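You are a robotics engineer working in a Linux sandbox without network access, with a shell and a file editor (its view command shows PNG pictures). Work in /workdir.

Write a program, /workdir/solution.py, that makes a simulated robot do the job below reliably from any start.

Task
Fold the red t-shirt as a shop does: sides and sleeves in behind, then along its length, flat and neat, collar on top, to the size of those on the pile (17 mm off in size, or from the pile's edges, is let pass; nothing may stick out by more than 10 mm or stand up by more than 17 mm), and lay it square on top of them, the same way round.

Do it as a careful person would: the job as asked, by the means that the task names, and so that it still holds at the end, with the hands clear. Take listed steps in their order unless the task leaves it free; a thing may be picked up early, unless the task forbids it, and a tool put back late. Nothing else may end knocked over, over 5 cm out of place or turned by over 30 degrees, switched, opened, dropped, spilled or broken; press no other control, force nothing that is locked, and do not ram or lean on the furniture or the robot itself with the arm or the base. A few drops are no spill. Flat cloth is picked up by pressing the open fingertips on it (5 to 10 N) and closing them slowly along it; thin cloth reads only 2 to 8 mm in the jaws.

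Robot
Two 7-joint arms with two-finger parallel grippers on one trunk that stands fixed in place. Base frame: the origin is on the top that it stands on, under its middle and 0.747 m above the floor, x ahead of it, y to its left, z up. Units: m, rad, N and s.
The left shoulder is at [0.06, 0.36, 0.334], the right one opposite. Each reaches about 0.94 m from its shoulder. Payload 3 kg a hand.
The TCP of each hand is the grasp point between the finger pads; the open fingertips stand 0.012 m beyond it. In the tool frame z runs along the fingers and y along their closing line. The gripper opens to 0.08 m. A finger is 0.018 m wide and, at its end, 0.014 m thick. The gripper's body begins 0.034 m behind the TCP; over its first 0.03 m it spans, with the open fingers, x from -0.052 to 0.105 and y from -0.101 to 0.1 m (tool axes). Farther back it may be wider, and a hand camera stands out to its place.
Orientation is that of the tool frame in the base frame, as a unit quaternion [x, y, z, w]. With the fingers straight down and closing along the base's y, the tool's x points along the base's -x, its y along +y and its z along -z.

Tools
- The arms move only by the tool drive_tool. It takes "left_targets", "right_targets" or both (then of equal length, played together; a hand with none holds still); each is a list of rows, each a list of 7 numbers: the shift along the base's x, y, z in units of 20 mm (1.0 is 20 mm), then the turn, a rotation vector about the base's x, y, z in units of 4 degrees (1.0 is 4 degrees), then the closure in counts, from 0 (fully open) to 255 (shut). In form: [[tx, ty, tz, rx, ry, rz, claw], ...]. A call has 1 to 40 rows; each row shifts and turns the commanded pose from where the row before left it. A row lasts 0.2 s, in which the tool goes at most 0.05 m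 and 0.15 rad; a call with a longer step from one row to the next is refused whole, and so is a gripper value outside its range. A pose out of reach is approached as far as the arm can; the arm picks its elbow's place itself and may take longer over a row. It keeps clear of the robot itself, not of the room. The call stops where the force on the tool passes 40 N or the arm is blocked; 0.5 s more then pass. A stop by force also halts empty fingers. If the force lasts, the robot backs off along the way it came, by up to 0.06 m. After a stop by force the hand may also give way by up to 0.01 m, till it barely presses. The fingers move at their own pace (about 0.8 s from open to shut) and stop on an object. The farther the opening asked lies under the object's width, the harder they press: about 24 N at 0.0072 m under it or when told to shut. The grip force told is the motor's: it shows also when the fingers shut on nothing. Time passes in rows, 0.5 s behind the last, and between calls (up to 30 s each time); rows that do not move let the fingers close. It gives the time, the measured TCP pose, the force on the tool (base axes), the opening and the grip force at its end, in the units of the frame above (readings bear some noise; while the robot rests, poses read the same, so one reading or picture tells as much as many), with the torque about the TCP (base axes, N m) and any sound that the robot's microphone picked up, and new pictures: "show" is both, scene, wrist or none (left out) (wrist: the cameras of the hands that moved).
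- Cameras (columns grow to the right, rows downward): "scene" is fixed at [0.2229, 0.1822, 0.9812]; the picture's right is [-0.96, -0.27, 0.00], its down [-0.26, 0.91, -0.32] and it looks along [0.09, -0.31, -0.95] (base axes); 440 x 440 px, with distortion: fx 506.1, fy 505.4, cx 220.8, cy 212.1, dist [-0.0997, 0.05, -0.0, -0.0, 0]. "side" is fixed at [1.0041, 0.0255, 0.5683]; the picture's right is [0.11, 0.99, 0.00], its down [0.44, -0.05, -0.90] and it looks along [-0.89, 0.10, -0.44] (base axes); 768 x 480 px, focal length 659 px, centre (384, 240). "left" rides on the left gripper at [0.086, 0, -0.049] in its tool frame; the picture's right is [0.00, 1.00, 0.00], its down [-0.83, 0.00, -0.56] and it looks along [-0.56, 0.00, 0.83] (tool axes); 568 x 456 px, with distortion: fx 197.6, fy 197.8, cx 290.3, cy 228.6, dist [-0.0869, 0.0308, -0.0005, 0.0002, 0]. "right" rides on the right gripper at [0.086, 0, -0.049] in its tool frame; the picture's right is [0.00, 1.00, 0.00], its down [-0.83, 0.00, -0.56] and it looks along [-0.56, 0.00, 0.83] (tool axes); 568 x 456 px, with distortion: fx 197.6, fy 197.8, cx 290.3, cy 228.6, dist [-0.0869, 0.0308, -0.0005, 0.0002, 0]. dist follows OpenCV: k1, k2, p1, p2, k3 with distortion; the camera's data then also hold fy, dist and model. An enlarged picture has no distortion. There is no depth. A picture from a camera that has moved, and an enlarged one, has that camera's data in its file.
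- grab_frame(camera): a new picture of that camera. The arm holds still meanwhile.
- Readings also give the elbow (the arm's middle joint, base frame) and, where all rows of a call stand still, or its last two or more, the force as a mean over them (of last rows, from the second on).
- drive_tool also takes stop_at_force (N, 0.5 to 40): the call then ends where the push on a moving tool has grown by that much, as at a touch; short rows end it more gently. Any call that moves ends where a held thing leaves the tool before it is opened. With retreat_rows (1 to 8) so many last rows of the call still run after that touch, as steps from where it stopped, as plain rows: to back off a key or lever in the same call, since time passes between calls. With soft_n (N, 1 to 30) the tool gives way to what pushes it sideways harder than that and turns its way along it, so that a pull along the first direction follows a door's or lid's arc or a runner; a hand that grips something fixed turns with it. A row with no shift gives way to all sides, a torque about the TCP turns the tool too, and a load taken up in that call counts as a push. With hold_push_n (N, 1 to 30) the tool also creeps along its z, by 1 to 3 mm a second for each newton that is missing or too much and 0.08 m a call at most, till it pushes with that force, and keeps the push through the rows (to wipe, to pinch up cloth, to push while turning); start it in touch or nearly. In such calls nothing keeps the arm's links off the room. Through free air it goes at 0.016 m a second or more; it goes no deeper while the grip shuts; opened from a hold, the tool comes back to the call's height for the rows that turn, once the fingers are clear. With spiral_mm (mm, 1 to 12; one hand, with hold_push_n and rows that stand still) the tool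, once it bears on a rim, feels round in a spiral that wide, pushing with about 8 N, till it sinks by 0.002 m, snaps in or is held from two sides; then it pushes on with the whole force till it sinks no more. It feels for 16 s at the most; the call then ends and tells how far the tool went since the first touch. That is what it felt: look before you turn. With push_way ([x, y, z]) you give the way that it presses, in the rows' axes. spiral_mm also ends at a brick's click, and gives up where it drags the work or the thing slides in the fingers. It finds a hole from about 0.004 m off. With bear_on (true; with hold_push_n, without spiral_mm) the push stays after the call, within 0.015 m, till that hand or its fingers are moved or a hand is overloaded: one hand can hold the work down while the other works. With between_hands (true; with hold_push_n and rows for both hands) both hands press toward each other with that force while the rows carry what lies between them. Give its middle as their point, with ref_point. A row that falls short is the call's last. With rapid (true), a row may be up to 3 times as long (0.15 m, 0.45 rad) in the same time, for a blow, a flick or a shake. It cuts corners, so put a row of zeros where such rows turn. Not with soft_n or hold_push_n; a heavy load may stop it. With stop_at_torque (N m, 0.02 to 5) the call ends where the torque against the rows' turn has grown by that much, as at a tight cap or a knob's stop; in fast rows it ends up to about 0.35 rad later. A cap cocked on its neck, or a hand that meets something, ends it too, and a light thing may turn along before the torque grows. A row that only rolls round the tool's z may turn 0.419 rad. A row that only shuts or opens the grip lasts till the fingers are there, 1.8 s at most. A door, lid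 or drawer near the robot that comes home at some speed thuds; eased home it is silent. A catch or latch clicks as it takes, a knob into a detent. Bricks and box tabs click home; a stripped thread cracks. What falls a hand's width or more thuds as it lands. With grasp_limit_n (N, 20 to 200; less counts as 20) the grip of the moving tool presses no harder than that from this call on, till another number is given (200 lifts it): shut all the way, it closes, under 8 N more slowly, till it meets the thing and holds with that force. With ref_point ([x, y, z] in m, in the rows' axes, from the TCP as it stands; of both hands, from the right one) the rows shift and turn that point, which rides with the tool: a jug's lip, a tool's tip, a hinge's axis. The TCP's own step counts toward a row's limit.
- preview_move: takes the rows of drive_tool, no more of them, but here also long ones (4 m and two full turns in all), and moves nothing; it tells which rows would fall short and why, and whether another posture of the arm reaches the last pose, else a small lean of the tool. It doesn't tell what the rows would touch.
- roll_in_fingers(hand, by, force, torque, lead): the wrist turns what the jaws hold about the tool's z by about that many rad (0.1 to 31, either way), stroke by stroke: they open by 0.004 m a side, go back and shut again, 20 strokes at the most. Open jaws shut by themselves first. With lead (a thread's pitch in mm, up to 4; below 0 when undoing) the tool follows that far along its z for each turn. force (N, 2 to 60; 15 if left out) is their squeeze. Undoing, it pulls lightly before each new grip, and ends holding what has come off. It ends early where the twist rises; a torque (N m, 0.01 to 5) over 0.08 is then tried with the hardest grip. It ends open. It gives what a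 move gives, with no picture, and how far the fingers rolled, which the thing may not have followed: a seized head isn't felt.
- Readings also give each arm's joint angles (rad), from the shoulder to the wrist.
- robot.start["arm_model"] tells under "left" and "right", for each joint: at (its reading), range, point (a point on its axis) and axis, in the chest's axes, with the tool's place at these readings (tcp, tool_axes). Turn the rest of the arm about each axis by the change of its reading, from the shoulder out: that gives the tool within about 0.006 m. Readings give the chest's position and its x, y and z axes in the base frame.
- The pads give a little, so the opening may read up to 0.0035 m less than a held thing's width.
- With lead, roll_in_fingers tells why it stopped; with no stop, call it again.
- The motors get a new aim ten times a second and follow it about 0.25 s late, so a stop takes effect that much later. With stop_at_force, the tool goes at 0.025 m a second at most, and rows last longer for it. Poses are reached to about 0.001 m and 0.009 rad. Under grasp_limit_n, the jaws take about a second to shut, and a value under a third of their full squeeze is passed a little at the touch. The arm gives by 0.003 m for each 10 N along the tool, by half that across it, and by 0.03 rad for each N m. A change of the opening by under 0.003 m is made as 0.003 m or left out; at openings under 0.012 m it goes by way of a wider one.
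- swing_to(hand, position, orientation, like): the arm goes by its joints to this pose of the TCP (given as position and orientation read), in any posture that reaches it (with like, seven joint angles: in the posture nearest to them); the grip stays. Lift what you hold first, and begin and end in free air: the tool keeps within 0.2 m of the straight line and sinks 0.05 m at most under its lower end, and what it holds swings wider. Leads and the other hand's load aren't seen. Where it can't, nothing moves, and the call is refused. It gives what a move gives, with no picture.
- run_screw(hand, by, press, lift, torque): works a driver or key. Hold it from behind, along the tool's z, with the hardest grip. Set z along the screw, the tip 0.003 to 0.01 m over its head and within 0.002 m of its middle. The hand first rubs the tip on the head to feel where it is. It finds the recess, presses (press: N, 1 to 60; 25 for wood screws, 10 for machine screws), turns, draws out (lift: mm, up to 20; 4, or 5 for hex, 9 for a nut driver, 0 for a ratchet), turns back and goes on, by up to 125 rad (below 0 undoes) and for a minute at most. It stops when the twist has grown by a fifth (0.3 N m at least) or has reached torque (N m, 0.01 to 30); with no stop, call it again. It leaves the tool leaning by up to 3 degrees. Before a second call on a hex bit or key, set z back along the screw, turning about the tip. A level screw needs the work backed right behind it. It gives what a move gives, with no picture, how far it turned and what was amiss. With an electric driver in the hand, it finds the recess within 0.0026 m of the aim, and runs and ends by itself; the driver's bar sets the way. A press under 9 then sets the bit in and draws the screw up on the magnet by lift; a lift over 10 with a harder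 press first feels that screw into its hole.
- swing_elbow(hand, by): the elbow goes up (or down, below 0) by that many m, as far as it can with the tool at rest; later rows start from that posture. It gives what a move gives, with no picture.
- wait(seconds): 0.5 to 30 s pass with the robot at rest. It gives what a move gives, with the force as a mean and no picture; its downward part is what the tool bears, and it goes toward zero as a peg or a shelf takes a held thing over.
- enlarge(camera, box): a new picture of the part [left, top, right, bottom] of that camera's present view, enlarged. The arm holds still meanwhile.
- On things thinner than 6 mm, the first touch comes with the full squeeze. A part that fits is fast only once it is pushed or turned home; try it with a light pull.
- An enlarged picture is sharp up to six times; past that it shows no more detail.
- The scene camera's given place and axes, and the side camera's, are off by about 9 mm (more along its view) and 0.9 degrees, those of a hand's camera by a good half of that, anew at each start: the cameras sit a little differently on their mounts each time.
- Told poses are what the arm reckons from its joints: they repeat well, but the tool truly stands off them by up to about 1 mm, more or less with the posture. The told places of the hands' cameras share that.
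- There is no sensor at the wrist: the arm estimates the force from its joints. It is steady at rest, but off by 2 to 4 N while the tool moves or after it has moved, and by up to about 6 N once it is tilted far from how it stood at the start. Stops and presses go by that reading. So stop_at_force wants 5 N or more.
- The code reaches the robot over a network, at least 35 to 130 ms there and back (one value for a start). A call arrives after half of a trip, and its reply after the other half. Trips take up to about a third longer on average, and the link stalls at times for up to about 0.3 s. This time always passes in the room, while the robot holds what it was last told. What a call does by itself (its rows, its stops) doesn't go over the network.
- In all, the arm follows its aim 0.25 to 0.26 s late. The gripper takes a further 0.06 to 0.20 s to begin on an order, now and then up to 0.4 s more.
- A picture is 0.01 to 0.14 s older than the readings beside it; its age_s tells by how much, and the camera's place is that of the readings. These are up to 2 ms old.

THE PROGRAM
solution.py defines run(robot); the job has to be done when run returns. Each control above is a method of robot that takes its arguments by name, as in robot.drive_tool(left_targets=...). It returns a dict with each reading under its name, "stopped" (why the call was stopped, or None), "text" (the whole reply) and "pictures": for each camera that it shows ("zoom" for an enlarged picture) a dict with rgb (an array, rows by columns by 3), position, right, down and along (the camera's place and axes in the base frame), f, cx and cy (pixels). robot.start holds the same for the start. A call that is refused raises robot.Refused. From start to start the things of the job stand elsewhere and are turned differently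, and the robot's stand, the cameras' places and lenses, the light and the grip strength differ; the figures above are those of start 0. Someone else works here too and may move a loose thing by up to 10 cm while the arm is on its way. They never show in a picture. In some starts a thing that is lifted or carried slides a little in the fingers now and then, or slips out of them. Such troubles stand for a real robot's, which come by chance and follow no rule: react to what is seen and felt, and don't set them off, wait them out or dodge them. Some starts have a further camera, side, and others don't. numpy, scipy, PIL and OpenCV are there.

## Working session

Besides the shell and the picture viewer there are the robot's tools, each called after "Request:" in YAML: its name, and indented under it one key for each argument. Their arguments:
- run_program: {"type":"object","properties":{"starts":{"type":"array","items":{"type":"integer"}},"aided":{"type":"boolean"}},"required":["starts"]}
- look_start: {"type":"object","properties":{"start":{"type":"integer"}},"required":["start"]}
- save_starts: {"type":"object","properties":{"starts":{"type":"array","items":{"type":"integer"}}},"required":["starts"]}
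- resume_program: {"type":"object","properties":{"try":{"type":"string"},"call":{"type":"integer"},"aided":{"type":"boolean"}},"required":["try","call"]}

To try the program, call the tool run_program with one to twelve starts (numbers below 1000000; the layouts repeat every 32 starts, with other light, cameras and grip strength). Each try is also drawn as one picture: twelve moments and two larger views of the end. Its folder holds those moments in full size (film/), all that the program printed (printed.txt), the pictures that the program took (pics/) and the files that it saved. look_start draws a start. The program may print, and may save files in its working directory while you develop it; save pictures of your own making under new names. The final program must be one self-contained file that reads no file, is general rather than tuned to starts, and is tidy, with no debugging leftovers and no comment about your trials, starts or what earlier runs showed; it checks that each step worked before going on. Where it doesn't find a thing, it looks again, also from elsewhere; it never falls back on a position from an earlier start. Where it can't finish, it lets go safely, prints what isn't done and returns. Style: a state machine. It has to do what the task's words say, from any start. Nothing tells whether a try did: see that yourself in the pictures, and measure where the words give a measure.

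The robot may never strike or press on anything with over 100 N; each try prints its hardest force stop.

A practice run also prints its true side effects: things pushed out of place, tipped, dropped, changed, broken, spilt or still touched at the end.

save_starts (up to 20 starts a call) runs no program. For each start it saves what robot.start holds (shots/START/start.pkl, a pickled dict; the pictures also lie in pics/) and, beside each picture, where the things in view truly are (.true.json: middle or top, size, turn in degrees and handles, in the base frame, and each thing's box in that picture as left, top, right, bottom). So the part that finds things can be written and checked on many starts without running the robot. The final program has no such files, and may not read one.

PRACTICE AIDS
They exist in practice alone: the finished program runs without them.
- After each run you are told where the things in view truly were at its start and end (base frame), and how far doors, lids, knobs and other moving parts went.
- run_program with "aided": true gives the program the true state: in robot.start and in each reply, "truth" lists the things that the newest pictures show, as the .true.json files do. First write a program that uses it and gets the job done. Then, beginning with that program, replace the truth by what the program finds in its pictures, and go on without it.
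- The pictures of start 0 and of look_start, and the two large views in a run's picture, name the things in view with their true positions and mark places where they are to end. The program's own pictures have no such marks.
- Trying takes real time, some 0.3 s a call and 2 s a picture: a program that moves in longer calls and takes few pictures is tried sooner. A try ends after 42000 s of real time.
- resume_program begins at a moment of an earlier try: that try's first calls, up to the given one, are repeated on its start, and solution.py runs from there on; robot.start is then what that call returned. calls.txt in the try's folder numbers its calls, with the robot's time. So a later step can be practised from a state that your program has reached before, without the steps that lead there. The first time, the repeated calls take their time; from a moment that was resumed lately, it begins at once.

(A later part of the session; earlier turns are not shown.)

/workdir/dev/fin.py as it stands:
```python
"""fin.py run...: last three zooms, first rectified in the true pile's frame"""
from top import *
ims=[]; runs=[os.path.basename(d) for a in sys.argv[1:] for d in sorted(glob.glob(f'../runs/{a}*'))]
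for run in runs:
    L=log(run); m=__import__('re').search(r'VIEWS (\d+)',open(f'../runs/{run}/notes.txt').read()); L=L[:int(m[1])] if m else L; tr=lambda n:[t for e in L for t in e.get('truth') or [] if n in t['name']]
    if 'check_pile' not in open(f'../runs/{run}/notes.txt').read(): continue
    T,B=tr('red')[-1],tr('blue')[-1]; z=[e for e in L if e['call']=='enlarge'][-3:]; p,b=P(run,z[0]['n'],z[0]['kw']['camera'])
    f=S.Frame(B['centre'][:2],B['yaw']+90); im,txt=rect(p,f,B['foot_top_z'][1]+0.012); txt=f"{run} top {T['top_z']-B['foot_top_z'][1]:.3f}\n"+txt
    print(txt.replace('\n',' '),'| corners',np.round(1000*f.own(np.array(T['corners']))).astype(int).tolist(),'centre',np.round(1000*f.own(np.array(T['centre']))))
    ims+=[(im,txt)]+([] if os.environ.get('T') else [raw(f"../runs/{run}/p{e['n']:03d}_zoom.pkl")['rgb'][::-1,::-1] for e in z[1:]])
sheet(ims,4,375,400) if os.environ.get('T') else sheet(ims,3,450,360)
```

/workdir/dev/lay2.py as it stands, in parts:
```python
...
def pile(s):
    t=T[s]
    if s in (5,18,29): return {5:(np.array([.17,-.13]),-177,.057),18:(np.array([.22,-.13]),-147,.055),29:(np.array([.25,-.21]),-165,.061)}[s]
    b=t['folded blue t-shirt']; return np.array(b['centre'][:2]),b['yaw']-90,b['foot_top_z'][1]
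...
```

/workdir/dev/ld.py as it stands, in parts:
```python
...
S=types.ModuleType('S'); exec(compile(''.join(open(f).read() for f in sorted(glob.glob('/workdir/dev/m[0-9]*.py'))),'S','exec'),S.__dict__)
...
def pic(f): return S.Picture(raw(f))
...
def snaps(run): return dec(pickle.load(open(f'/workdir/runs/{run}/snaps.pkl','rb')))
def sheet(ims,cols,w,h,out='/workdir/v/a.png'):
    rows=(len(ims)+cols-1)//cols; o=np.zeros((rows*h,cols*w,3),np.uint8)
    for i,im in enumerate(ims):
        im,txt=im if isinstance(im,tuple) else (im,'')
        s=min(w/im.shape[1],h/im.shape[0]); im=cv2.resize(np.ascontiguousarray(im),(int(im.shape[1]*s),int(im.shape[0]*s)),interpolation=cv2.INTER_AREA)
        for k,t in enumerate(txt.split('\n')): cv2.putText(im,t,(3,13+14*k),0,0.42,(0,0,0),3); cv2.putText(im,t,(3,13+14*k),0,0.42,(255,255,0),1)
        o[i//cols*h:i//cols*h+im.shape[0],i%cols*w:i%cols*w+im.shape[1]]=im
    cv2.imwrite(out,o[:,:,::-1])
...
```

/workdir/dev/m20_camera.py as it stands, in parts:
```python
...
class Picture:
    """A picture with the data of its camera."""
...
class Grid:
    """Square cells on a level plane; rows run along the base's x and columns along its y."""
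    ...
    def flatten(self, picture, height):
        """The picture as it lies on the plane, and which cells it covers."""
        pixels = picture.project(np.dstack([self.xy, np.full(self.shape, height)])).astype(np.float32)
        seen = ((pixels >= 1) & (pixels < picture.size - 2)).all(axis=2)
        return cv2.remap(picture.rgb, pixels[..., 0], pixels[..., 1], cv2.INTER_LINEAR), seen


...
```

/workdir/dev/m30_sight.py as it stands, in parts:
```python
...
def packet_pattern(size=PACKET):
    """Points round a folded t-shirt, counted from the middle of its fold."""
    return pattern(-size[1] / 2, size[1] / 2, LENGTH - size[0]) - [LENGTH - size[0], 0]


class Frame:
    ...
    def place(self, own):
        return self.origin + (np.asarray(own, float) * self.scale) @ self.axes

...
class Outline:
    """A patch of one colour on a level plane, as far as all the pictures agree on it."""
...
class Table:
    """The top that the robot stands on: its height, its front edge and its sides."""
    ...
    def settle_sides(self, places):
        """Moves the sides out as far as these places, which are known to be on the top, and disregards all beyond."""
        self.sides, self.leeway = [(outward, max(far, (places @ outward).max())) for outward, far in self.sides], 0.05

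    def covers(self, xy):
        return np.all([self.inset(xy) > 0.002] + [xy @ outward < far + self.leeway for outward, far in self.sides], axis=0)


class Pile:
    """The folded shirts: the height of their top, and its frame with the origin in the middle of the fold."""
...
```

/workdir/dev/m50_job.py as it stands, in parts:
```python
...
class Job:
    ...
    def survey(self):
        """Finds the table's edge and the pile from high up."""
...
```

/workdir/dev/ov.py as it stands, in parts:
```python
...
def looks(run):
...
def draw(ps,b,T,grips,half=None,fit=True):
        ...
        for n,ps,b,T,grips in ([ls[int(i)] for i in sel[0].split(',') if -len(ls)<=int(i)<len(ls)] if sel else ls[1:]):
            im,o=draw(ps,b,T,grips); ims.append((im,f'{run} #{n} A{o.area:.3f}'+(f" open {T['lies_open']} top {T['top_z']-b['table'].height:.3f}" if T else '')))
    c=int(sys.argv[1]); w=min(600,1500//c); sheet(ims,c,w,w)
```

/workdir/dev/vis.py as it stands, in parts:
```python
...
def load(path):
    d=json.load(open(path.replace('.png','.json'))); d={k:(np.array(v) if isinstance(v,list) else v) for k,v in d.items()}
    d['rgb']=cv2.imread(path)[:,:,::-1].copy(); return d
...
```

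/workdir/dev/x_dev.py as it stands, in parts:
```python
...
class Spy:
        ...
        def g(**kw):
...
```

View /workdir/v/a.png

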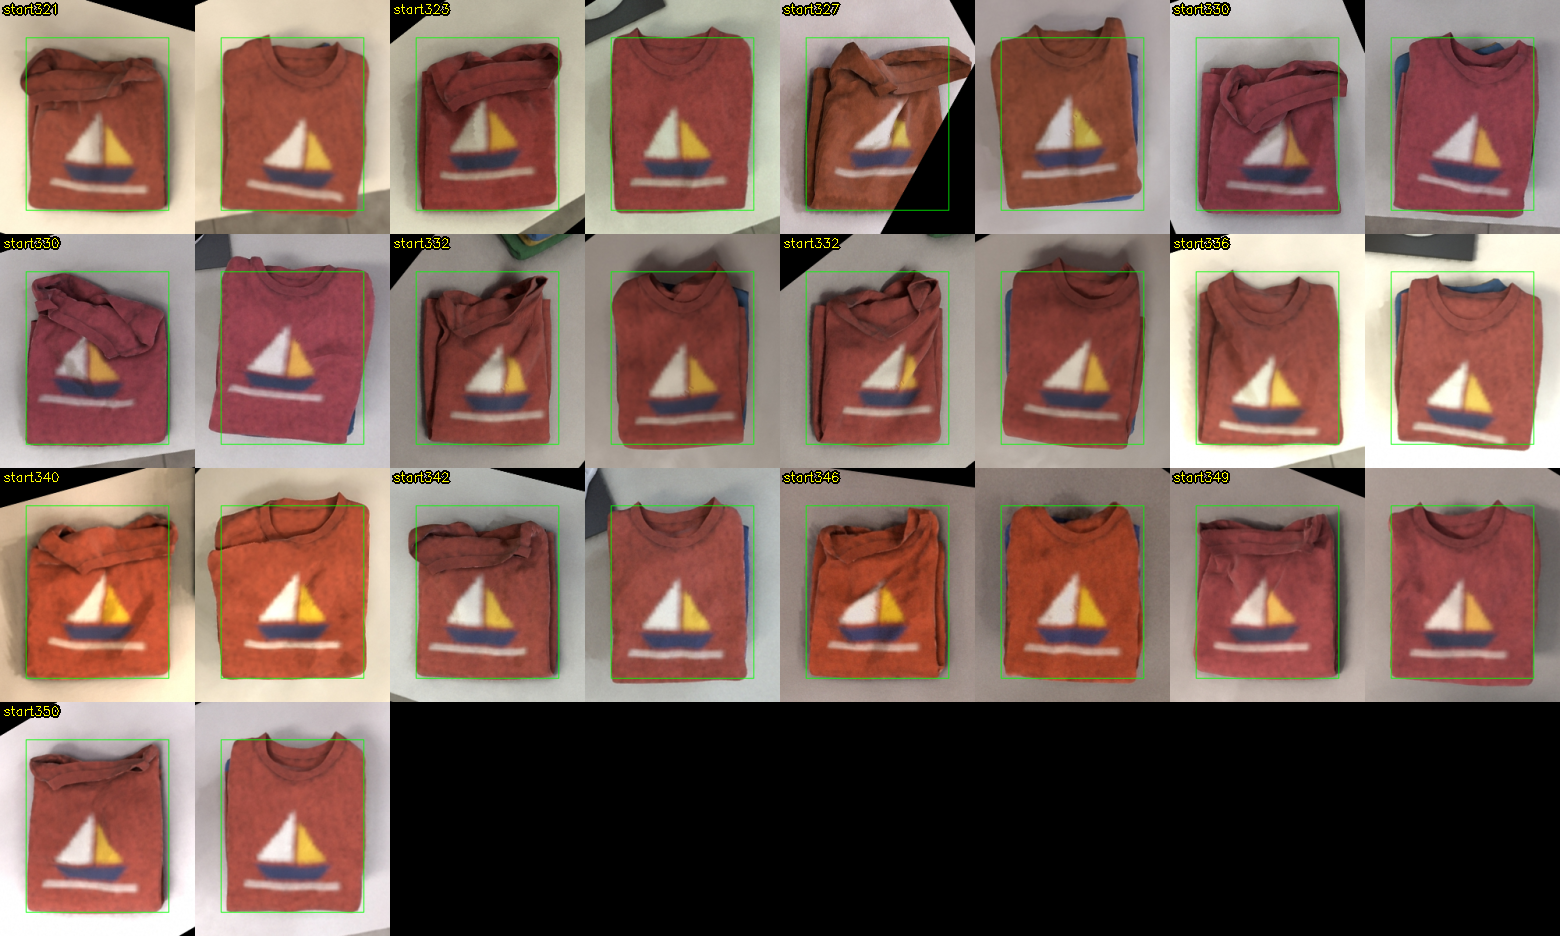

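```bash
cd /workdir/dev; cat > t30.py <<'E'
"""t30.py cols run:n ...: the first look at or after call n"""
from ov import *
ims=[]; LK={}
for a in sys.argv[2:]:
    run,sel=a.split(':'); run=run if 'start' in run else run.replace('_','_start'); LK.setdefault(run,None); LK[run]=LK[run] or looks(run)
    for k in sel.split(','):
        if '-' in k: x,y=map(int,k.split('-')); ls=[l for l in LK[run] if x<=l[0]<=y]
        else: ls=[l for l in LK[run] if l[0]>=int(k)][:1]
        for n,ps,b,T,grips in ls:
            im,o=draw(ps,b,T,grips); ims.append((im,f'{run[9:]} #{n} {np.round(o.middle,2)}'+(f" open {T['lies_open']}" if T else '')))
c=int(sys.argv[1]); w=min(600,1500//c); sheet(ims,c,w,w)
E
python3 t30.py 5 078_327:180-232,375-410,620-760 078_321:190-205; grep -n "plan\|^#" ../runs/078_start327/notes.txt | sed -n '/#201/,/#238/p;/#629/,/#770/p' | cut -c1-190
```

```text
48:#201 (m197) fold_length t 276.1 w 2227 open 0.5 top 0.022
49:   plan 2 cost 41.6 l [0.565, -0.052][72, 34]->[0.222, 0.08, 0.018][60, 37, 11] r [0.518, -0.171][68, -11]->[0.177, -0.04, 0.018][109, -3, 4]
52:#212 (m212) locate_pile t 311.5 w 2483 open 0.23 top 0.055
53:#217 (m215) check_packet t 321.3 w 2510 open 0.23 top 0.055
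55:#232 (m228) recover t 343.6 w 2530 open 0.23 top 0.055
56:#233 (m233) make_room t 345.5 w 2531 open 0.23 top 0.055
57:#233 (m233) inspect t 345.5 w 2531 open 0.23 top 0.055
58:#238 (m234) draw_out t 347.7 w 2534 open 0.23 top 0.055
167:#629 (m625) fold_length t 1026.2 w 6669 open 0.48 top 0.031
168:   plan 2 cost 25.3 l [0.569, -0.045][74, 34]->[0.216, 0.074, 0.018][54, 39, 3] r [0.527, -0.152][79, -18]->[0.184, -0.038, 0.018][95, -23, -7]
171:#640 (m640) locate_pile t 1055.3 w 6871 open 0.22 top 0.053
172:#645 (m643) check_packet t 1065.0 w 6893 open 0.22 top 0.053
173:#660 (m656) slide t 1085.7 w 6916 open 0.22 top 0.053
174:   plan 0 cost 34.3 l [0.237, 0.061][-58, -7]->[0.244, -0.029, -0.004][27, -7, 0] r [0.309, -0.059][-35, 26]->[0.37, 0.032, -0.004][50, 26, 0]
175:#671 (m671) locate_pile t 1118.2 w 7063 open 0.23 top 0.055
176:#676 (m674) check_packet t 1127.0 w 7070 open 0.23 top 0.055
177:#691 (m687) slide t 1133.7 w 7085 open 0.23 top 0.055
178:   plan 0 cost 8.6 l [0.338, 0.071][-131, -4]->[0.281, 0.049, -0.004][-51, -4, 0] r [0.266, -0.049][48, -4]->[0.387, -0.042, -0.004][129, -4, 0]
179:#702 (m702) locate_pile t 1156.7 w 7202 open 0.23 top 0.057
180:#707 (m705) check_packet t 1165.4 w 7211 open 0.23 top 0.057
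181:#722 (m718) fetch_pile t 1173.5 w 7222 open 0.23 top 0.057
182:   plan 0 cost 0.2 r [0.371, -0.513][-14, 11]->[0.433, -0.37, 0.058][-14, 11, 0]
183:#736 (m734) locate_pile t 1191.4 w 7242 open 0.23 top 0.057
184:#740 (m738) check_packet t 1196.7 w 7246 open 0.23 top 0.057
185:#755 (m751) carry t 1203.5 w 7256 open 0.23 top 0.057
186:   plan 0 cost 19.0 l [0.299, 0.083][-117, -19]->[0.379, -0.317, 0.072][-105, -19, 0] r [0.257, -0.007][61, -17]->[0.355, -0.414, 0.072][74, -29, -11]
192:#769 (m769) check_pile t 1243.8 w 7640 open 0.25 top 0.099
194:#779 (m777) pat t 1252.9 w 7650 open 0.25 top 0.099
195:   plan 0 cost 0.1 r [0.457, -0.362][-14, 6]->[0.457, -0.362, 0.058][-14, 6, 0]
196:   plan 0 cost 0.2 r [0.368, -0.337][-14, 15]->[0.368, -0.337, 0.058][-14, 15, 0]
197:   plan 0 cost 0.1 r [0.407, -0.391][-14, 11]->[0.407, -0.391, 0.058][-14, 11, 0]
198:   plan 0 cost 0.1 r [0.363, -0.382][-14, 16]->[0.363, -0.382, 0.058][-14, 16, 0]
199:#803 (m803) check_pile t 1282.8 w 7863 open 0.26 top 0.096
201:#812 (m810) pat t 1287.3 w 7869 open 0.26 top 0.096
202:   plan 0 cost 0.1 r [0.456, -0.365][-14, 6]->[0.456, -0.365, 0.058][-14, 6, 0]
203:   plan 0 cost 0.1 r [0.427, -0.311][-14, 8]->[0.427, -0.311, 0.058][-14, 8, 0]
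204:   plan 0 cost 0.1 r [0.398, -0.347][-14, 12]->[0.398, -0.347, 0.058][-14, 12, 0]
205:   plan 0 cost 0.1 r [0.489, -0.335][-14, 2]->[0.489, -0.335, 0.058][-14, 2, 0]
206:#834 (m834) check_pile t 1314.1 w 8049 open 0.26 top 0.092
208:#843 (m841) pat t 1319.1 w 8056 open 0.26 top 0.092
209:   plan 0 cost 0.1 r [0.448, -0.364][-14, 7]->[0.448, -0.364, 0.058][-14, 7, 0]
210:   plan 0 cost 0.1 r [0.374, -0.378][-14, 14]->[0.374, -0.378, 0.058][-14, 14, 0]
211:   plan 0 cost 0.1 r [0.439, -0.314][-14, 7]->[0.439, -0.314, 0.058][-14, 7, 0]
212:   plan 0 cost 0.1 r [0.492, -0.356][-14, 2]->[0.492, -0.356, 0.058][-14, 2, 0]
213:#865 (m865) check_pile t 1346.9 w 8240 open 0.27 top 0.09
216:#874 (m872) recover t 1351.4 w 8247 open 0.27 top 0.09
217:#875 (m875) make_room t 1353.6 w 8248 open 0.27 top 0.09
218:#875 (m875) inspect t 1353.6 w 8248 open 0.27 top 0.09
219:#880 (m876) gather t 1355.4 w 8251 open 0.27 top 0.09
220:   plan 0 cost 1.0 r [0.42, -0.369][-1, 11]->[0.325, 0.0, 0.036][8, 12, -3]
223:#900 (m900) inspect t 1389.3 w 8516 open 0.19 top 0.075
```

View /workdir/v/a.png

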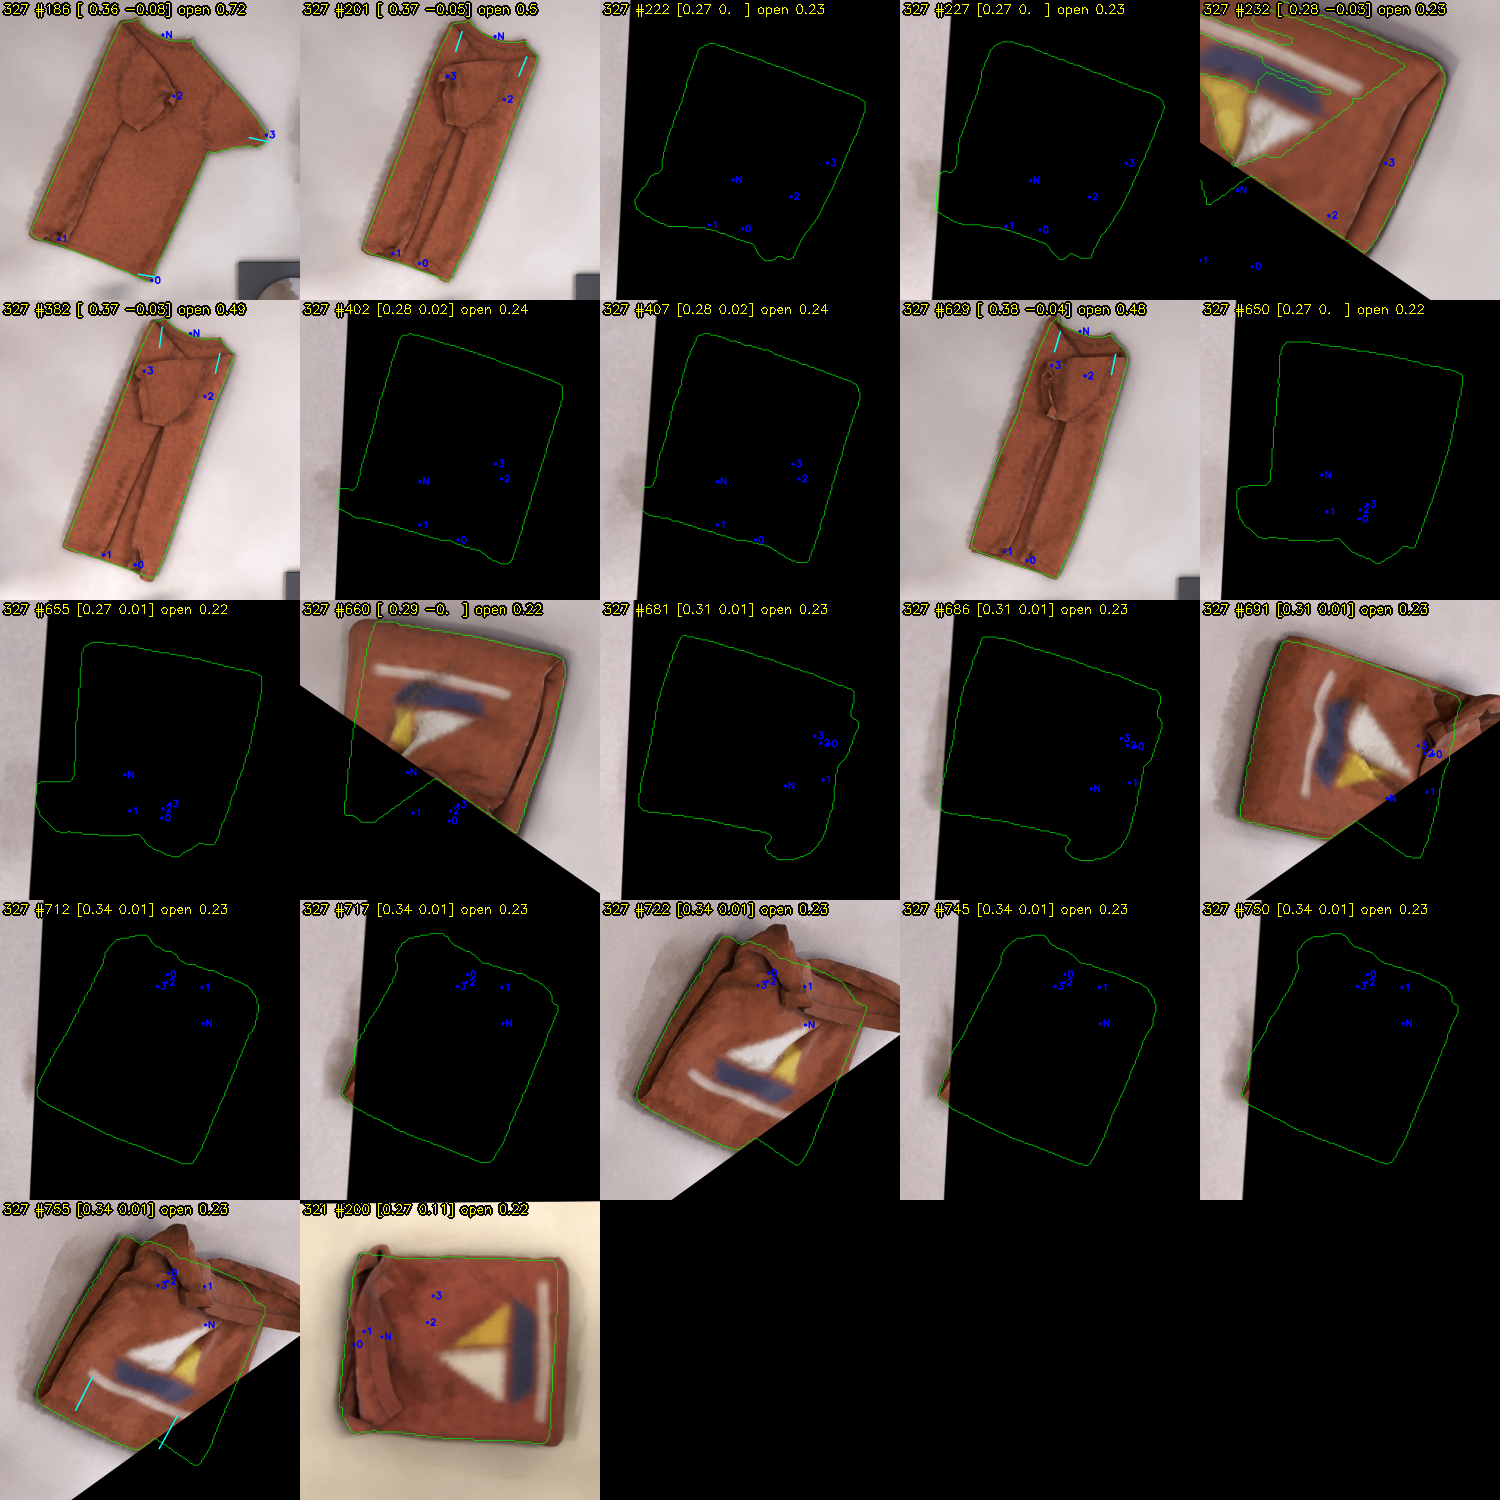

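```bash
cd /workdir/dev; cat top.py | head -20; cat > t31.py <<'E'
from ov import *
run=sys.argv[1]; sn=snaps(run); ims=[]
for n in map(int,sys.argv[2:]):
    b=sn[max(k for k in sn if k<=n)]['bench']; tb=b['table']; print(tb.normal,tb.far,tb.sides,tb.leeway)
    ps=[pic(f'../runs/{run}/p{n+i:03d}_{h}.pkl') for i,h in enumerate(S.HANDS)]; g=S.Grid((-0.1,-0.95),(0.9,0.95),0.0025)
    for p in ps:
        im=g.flatten(p,tb.height)[0].copy(); o=S.Outline([p],S.is_red,tb.height+.012,tb,g)
        cv2.drawContours(im,cv2.findContours(tb.covers(g.xy).astype(np.uint8),0,1)[0],-1,(0,0,255),1); cv2.drawContours(im,cv2.findContours(o.mask.astype(np.uint8),0,1)[0],-1,(0,255,0),1); ims.append(im[::-1,::-1])
sheet(ims,2,760,400)
E
python3 t31.py 078_start327 219 32 2>&1 | tail -3; ls ../runs/078_start327 | grep -v zoom | head -40 | tr '\n' ' '
```

```text
"""helpers for fin.py"""
from ld import *
def P(run,n,h):
    L=log(run); b=list(snaps(run).values())[-1]['bench']; p=pic(glob.glob(f'../runs/{run}/p{n:03d}_*.pkl')[0]); m=[x for x in L[:n] if h+'_orientation' in x]
    p.correct(pose(m[-1],h),b['camera_shifts'][h],b['camera_turns'][h]); return p,b
def rect(p,f,z):
    """f: frame with origin in the pile's true middle"""
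    g=S.Grid((-0.16,-0.15),(0.16,0.15),0.0007); xy=f.place(g.xy); px=p.project(np.dstack([xy,np.full(g.shape,z)])).astype(np.float32)
    im=cv2.remap(p.rgb,px[...,0],px[...,1],cv2.INTER_LINEAR); t=S.tones(im,np.ones(g.shape,bool)); m=S.largest_patch(S.is_red(*t))
    if m.sum()<20000: m=S.largest_patch(S.is_blue(*t))
    q=g.xy[m]; h=np.array([.1145,.0945]); mm=lambda x:np.round(1000*x).astype(int).tolist()
    txt=f'size {mm(np.ptp(q,axis=0))} fold {mm(-q[:,0].min()-h[0])} collar {mm(q[:,0].max()-h[0])}\nright {mm(-q[:,1].min()-h[1])} left {mm(q[:,1].max()-h[1])}' if len(q) else ''
    cv2.rectangle(im,tuple(np.int32(g.index(-h)[::-1])),tuple(np.int32(g.index(h)[::-1])),(0,255,0),1); return im[::-1,::-1],txt
[0.9862856  0.16504761] 0.7060000000000004 [(array([-0.16504761,  0.9862856 ]), np.float64(0.6441113883775832)), (array([ 0.16504761, -0.9862856 ]), np.float64(0.6868479688817255))] 0.05
[0.9862856  0.16504761] 0.7120000000000004 [(array([-0.16504761,  0.9862856 ]), np.float64(0.6321113883775832)), (array([ 0.16504761, -0.9862856 ]), np.float64(0.6941296219143636))] 0.05
calls.txt film film.png log.pkl notes.txt p002_left.pkl p003_right.pkl p005_left.pkl p006_right.pkl p010_left.pkl p011_right.pkl p015_left.pkl p016_right.pkl p020_left.pkl p027_right.pkl p032_left.pkl p033_right.pkl p035_left.pkl p036_right.pkl p038_left.pkl p039_right.pkl p041_left.pkl p042_right.pkl p044_left.pkl p045_right.pkl p047_right.pkl p050_right.pkl p053_right.pkl p056_left.pkl p057_right.pkl p062_right.pkl p077_left.pkl p078_right.pkl p082_left.pkl p083_right.pkl p087_left.pkl p088_right.pkl p093_right.pkl p103_left.pkl p104_right.pkl 
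```

View /workdir/v/a.png

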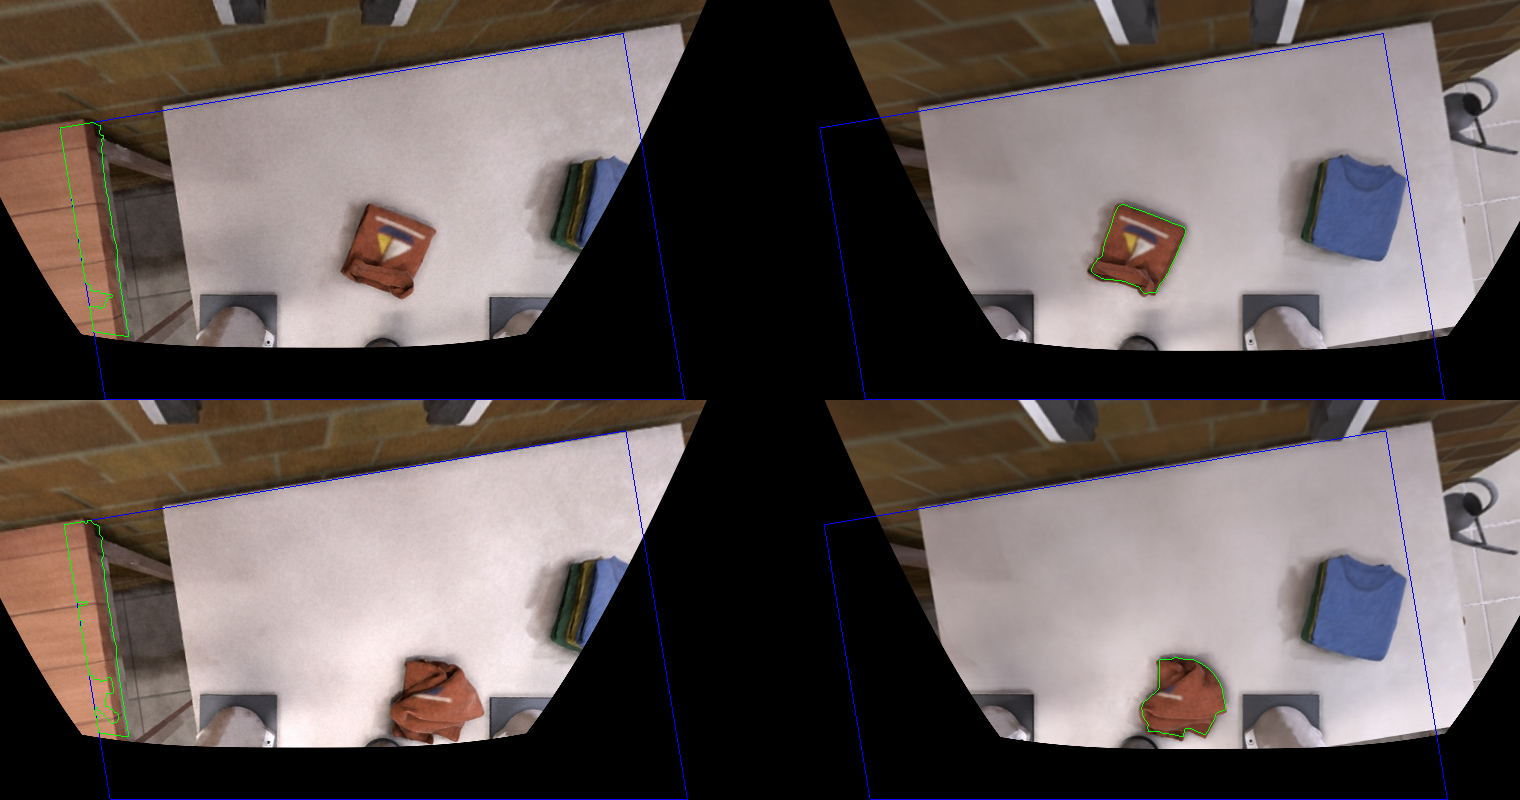

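```bash
cd /workdir/dev; cat > t32.py <<'E'
from ld import *
ims=[]
for s in range(32):
    P=pickle.load(open(glob.glob(f'/workdir/runs/0*_start{s}/survey.pkl')[0],'rb'))['pictures']; ps=[S.Picture(P[h]) for h in S.HANDS]; tb=S.Table(ps,-0.005); raw=[round(float(f),2) for _,f in tb.sides]; pile=S.Pile(ps,tb); tb.settle_sides(pile.frame.place(S.packet_pattern())); tb.leeway=0
    g=S.Grid((-0.1,-1.0),(0.9,1.0),0.005); a,b=(g.flatten(p,tb.height)[0] for p in ps); im=np.where(g.xy[...,1:]>0,a,b).copy()
    cv2.drawContours(im,cv2.findContours(tb.covers(g.xy).astype(np.uint8),0,1)[0],-1,(0,0,255),1); ims.append((im[::-1,::-1],f'{s} {raw}'))
sheet(ims,4,400,200)
E
python3 t32.py
```

```text
(no output)
```

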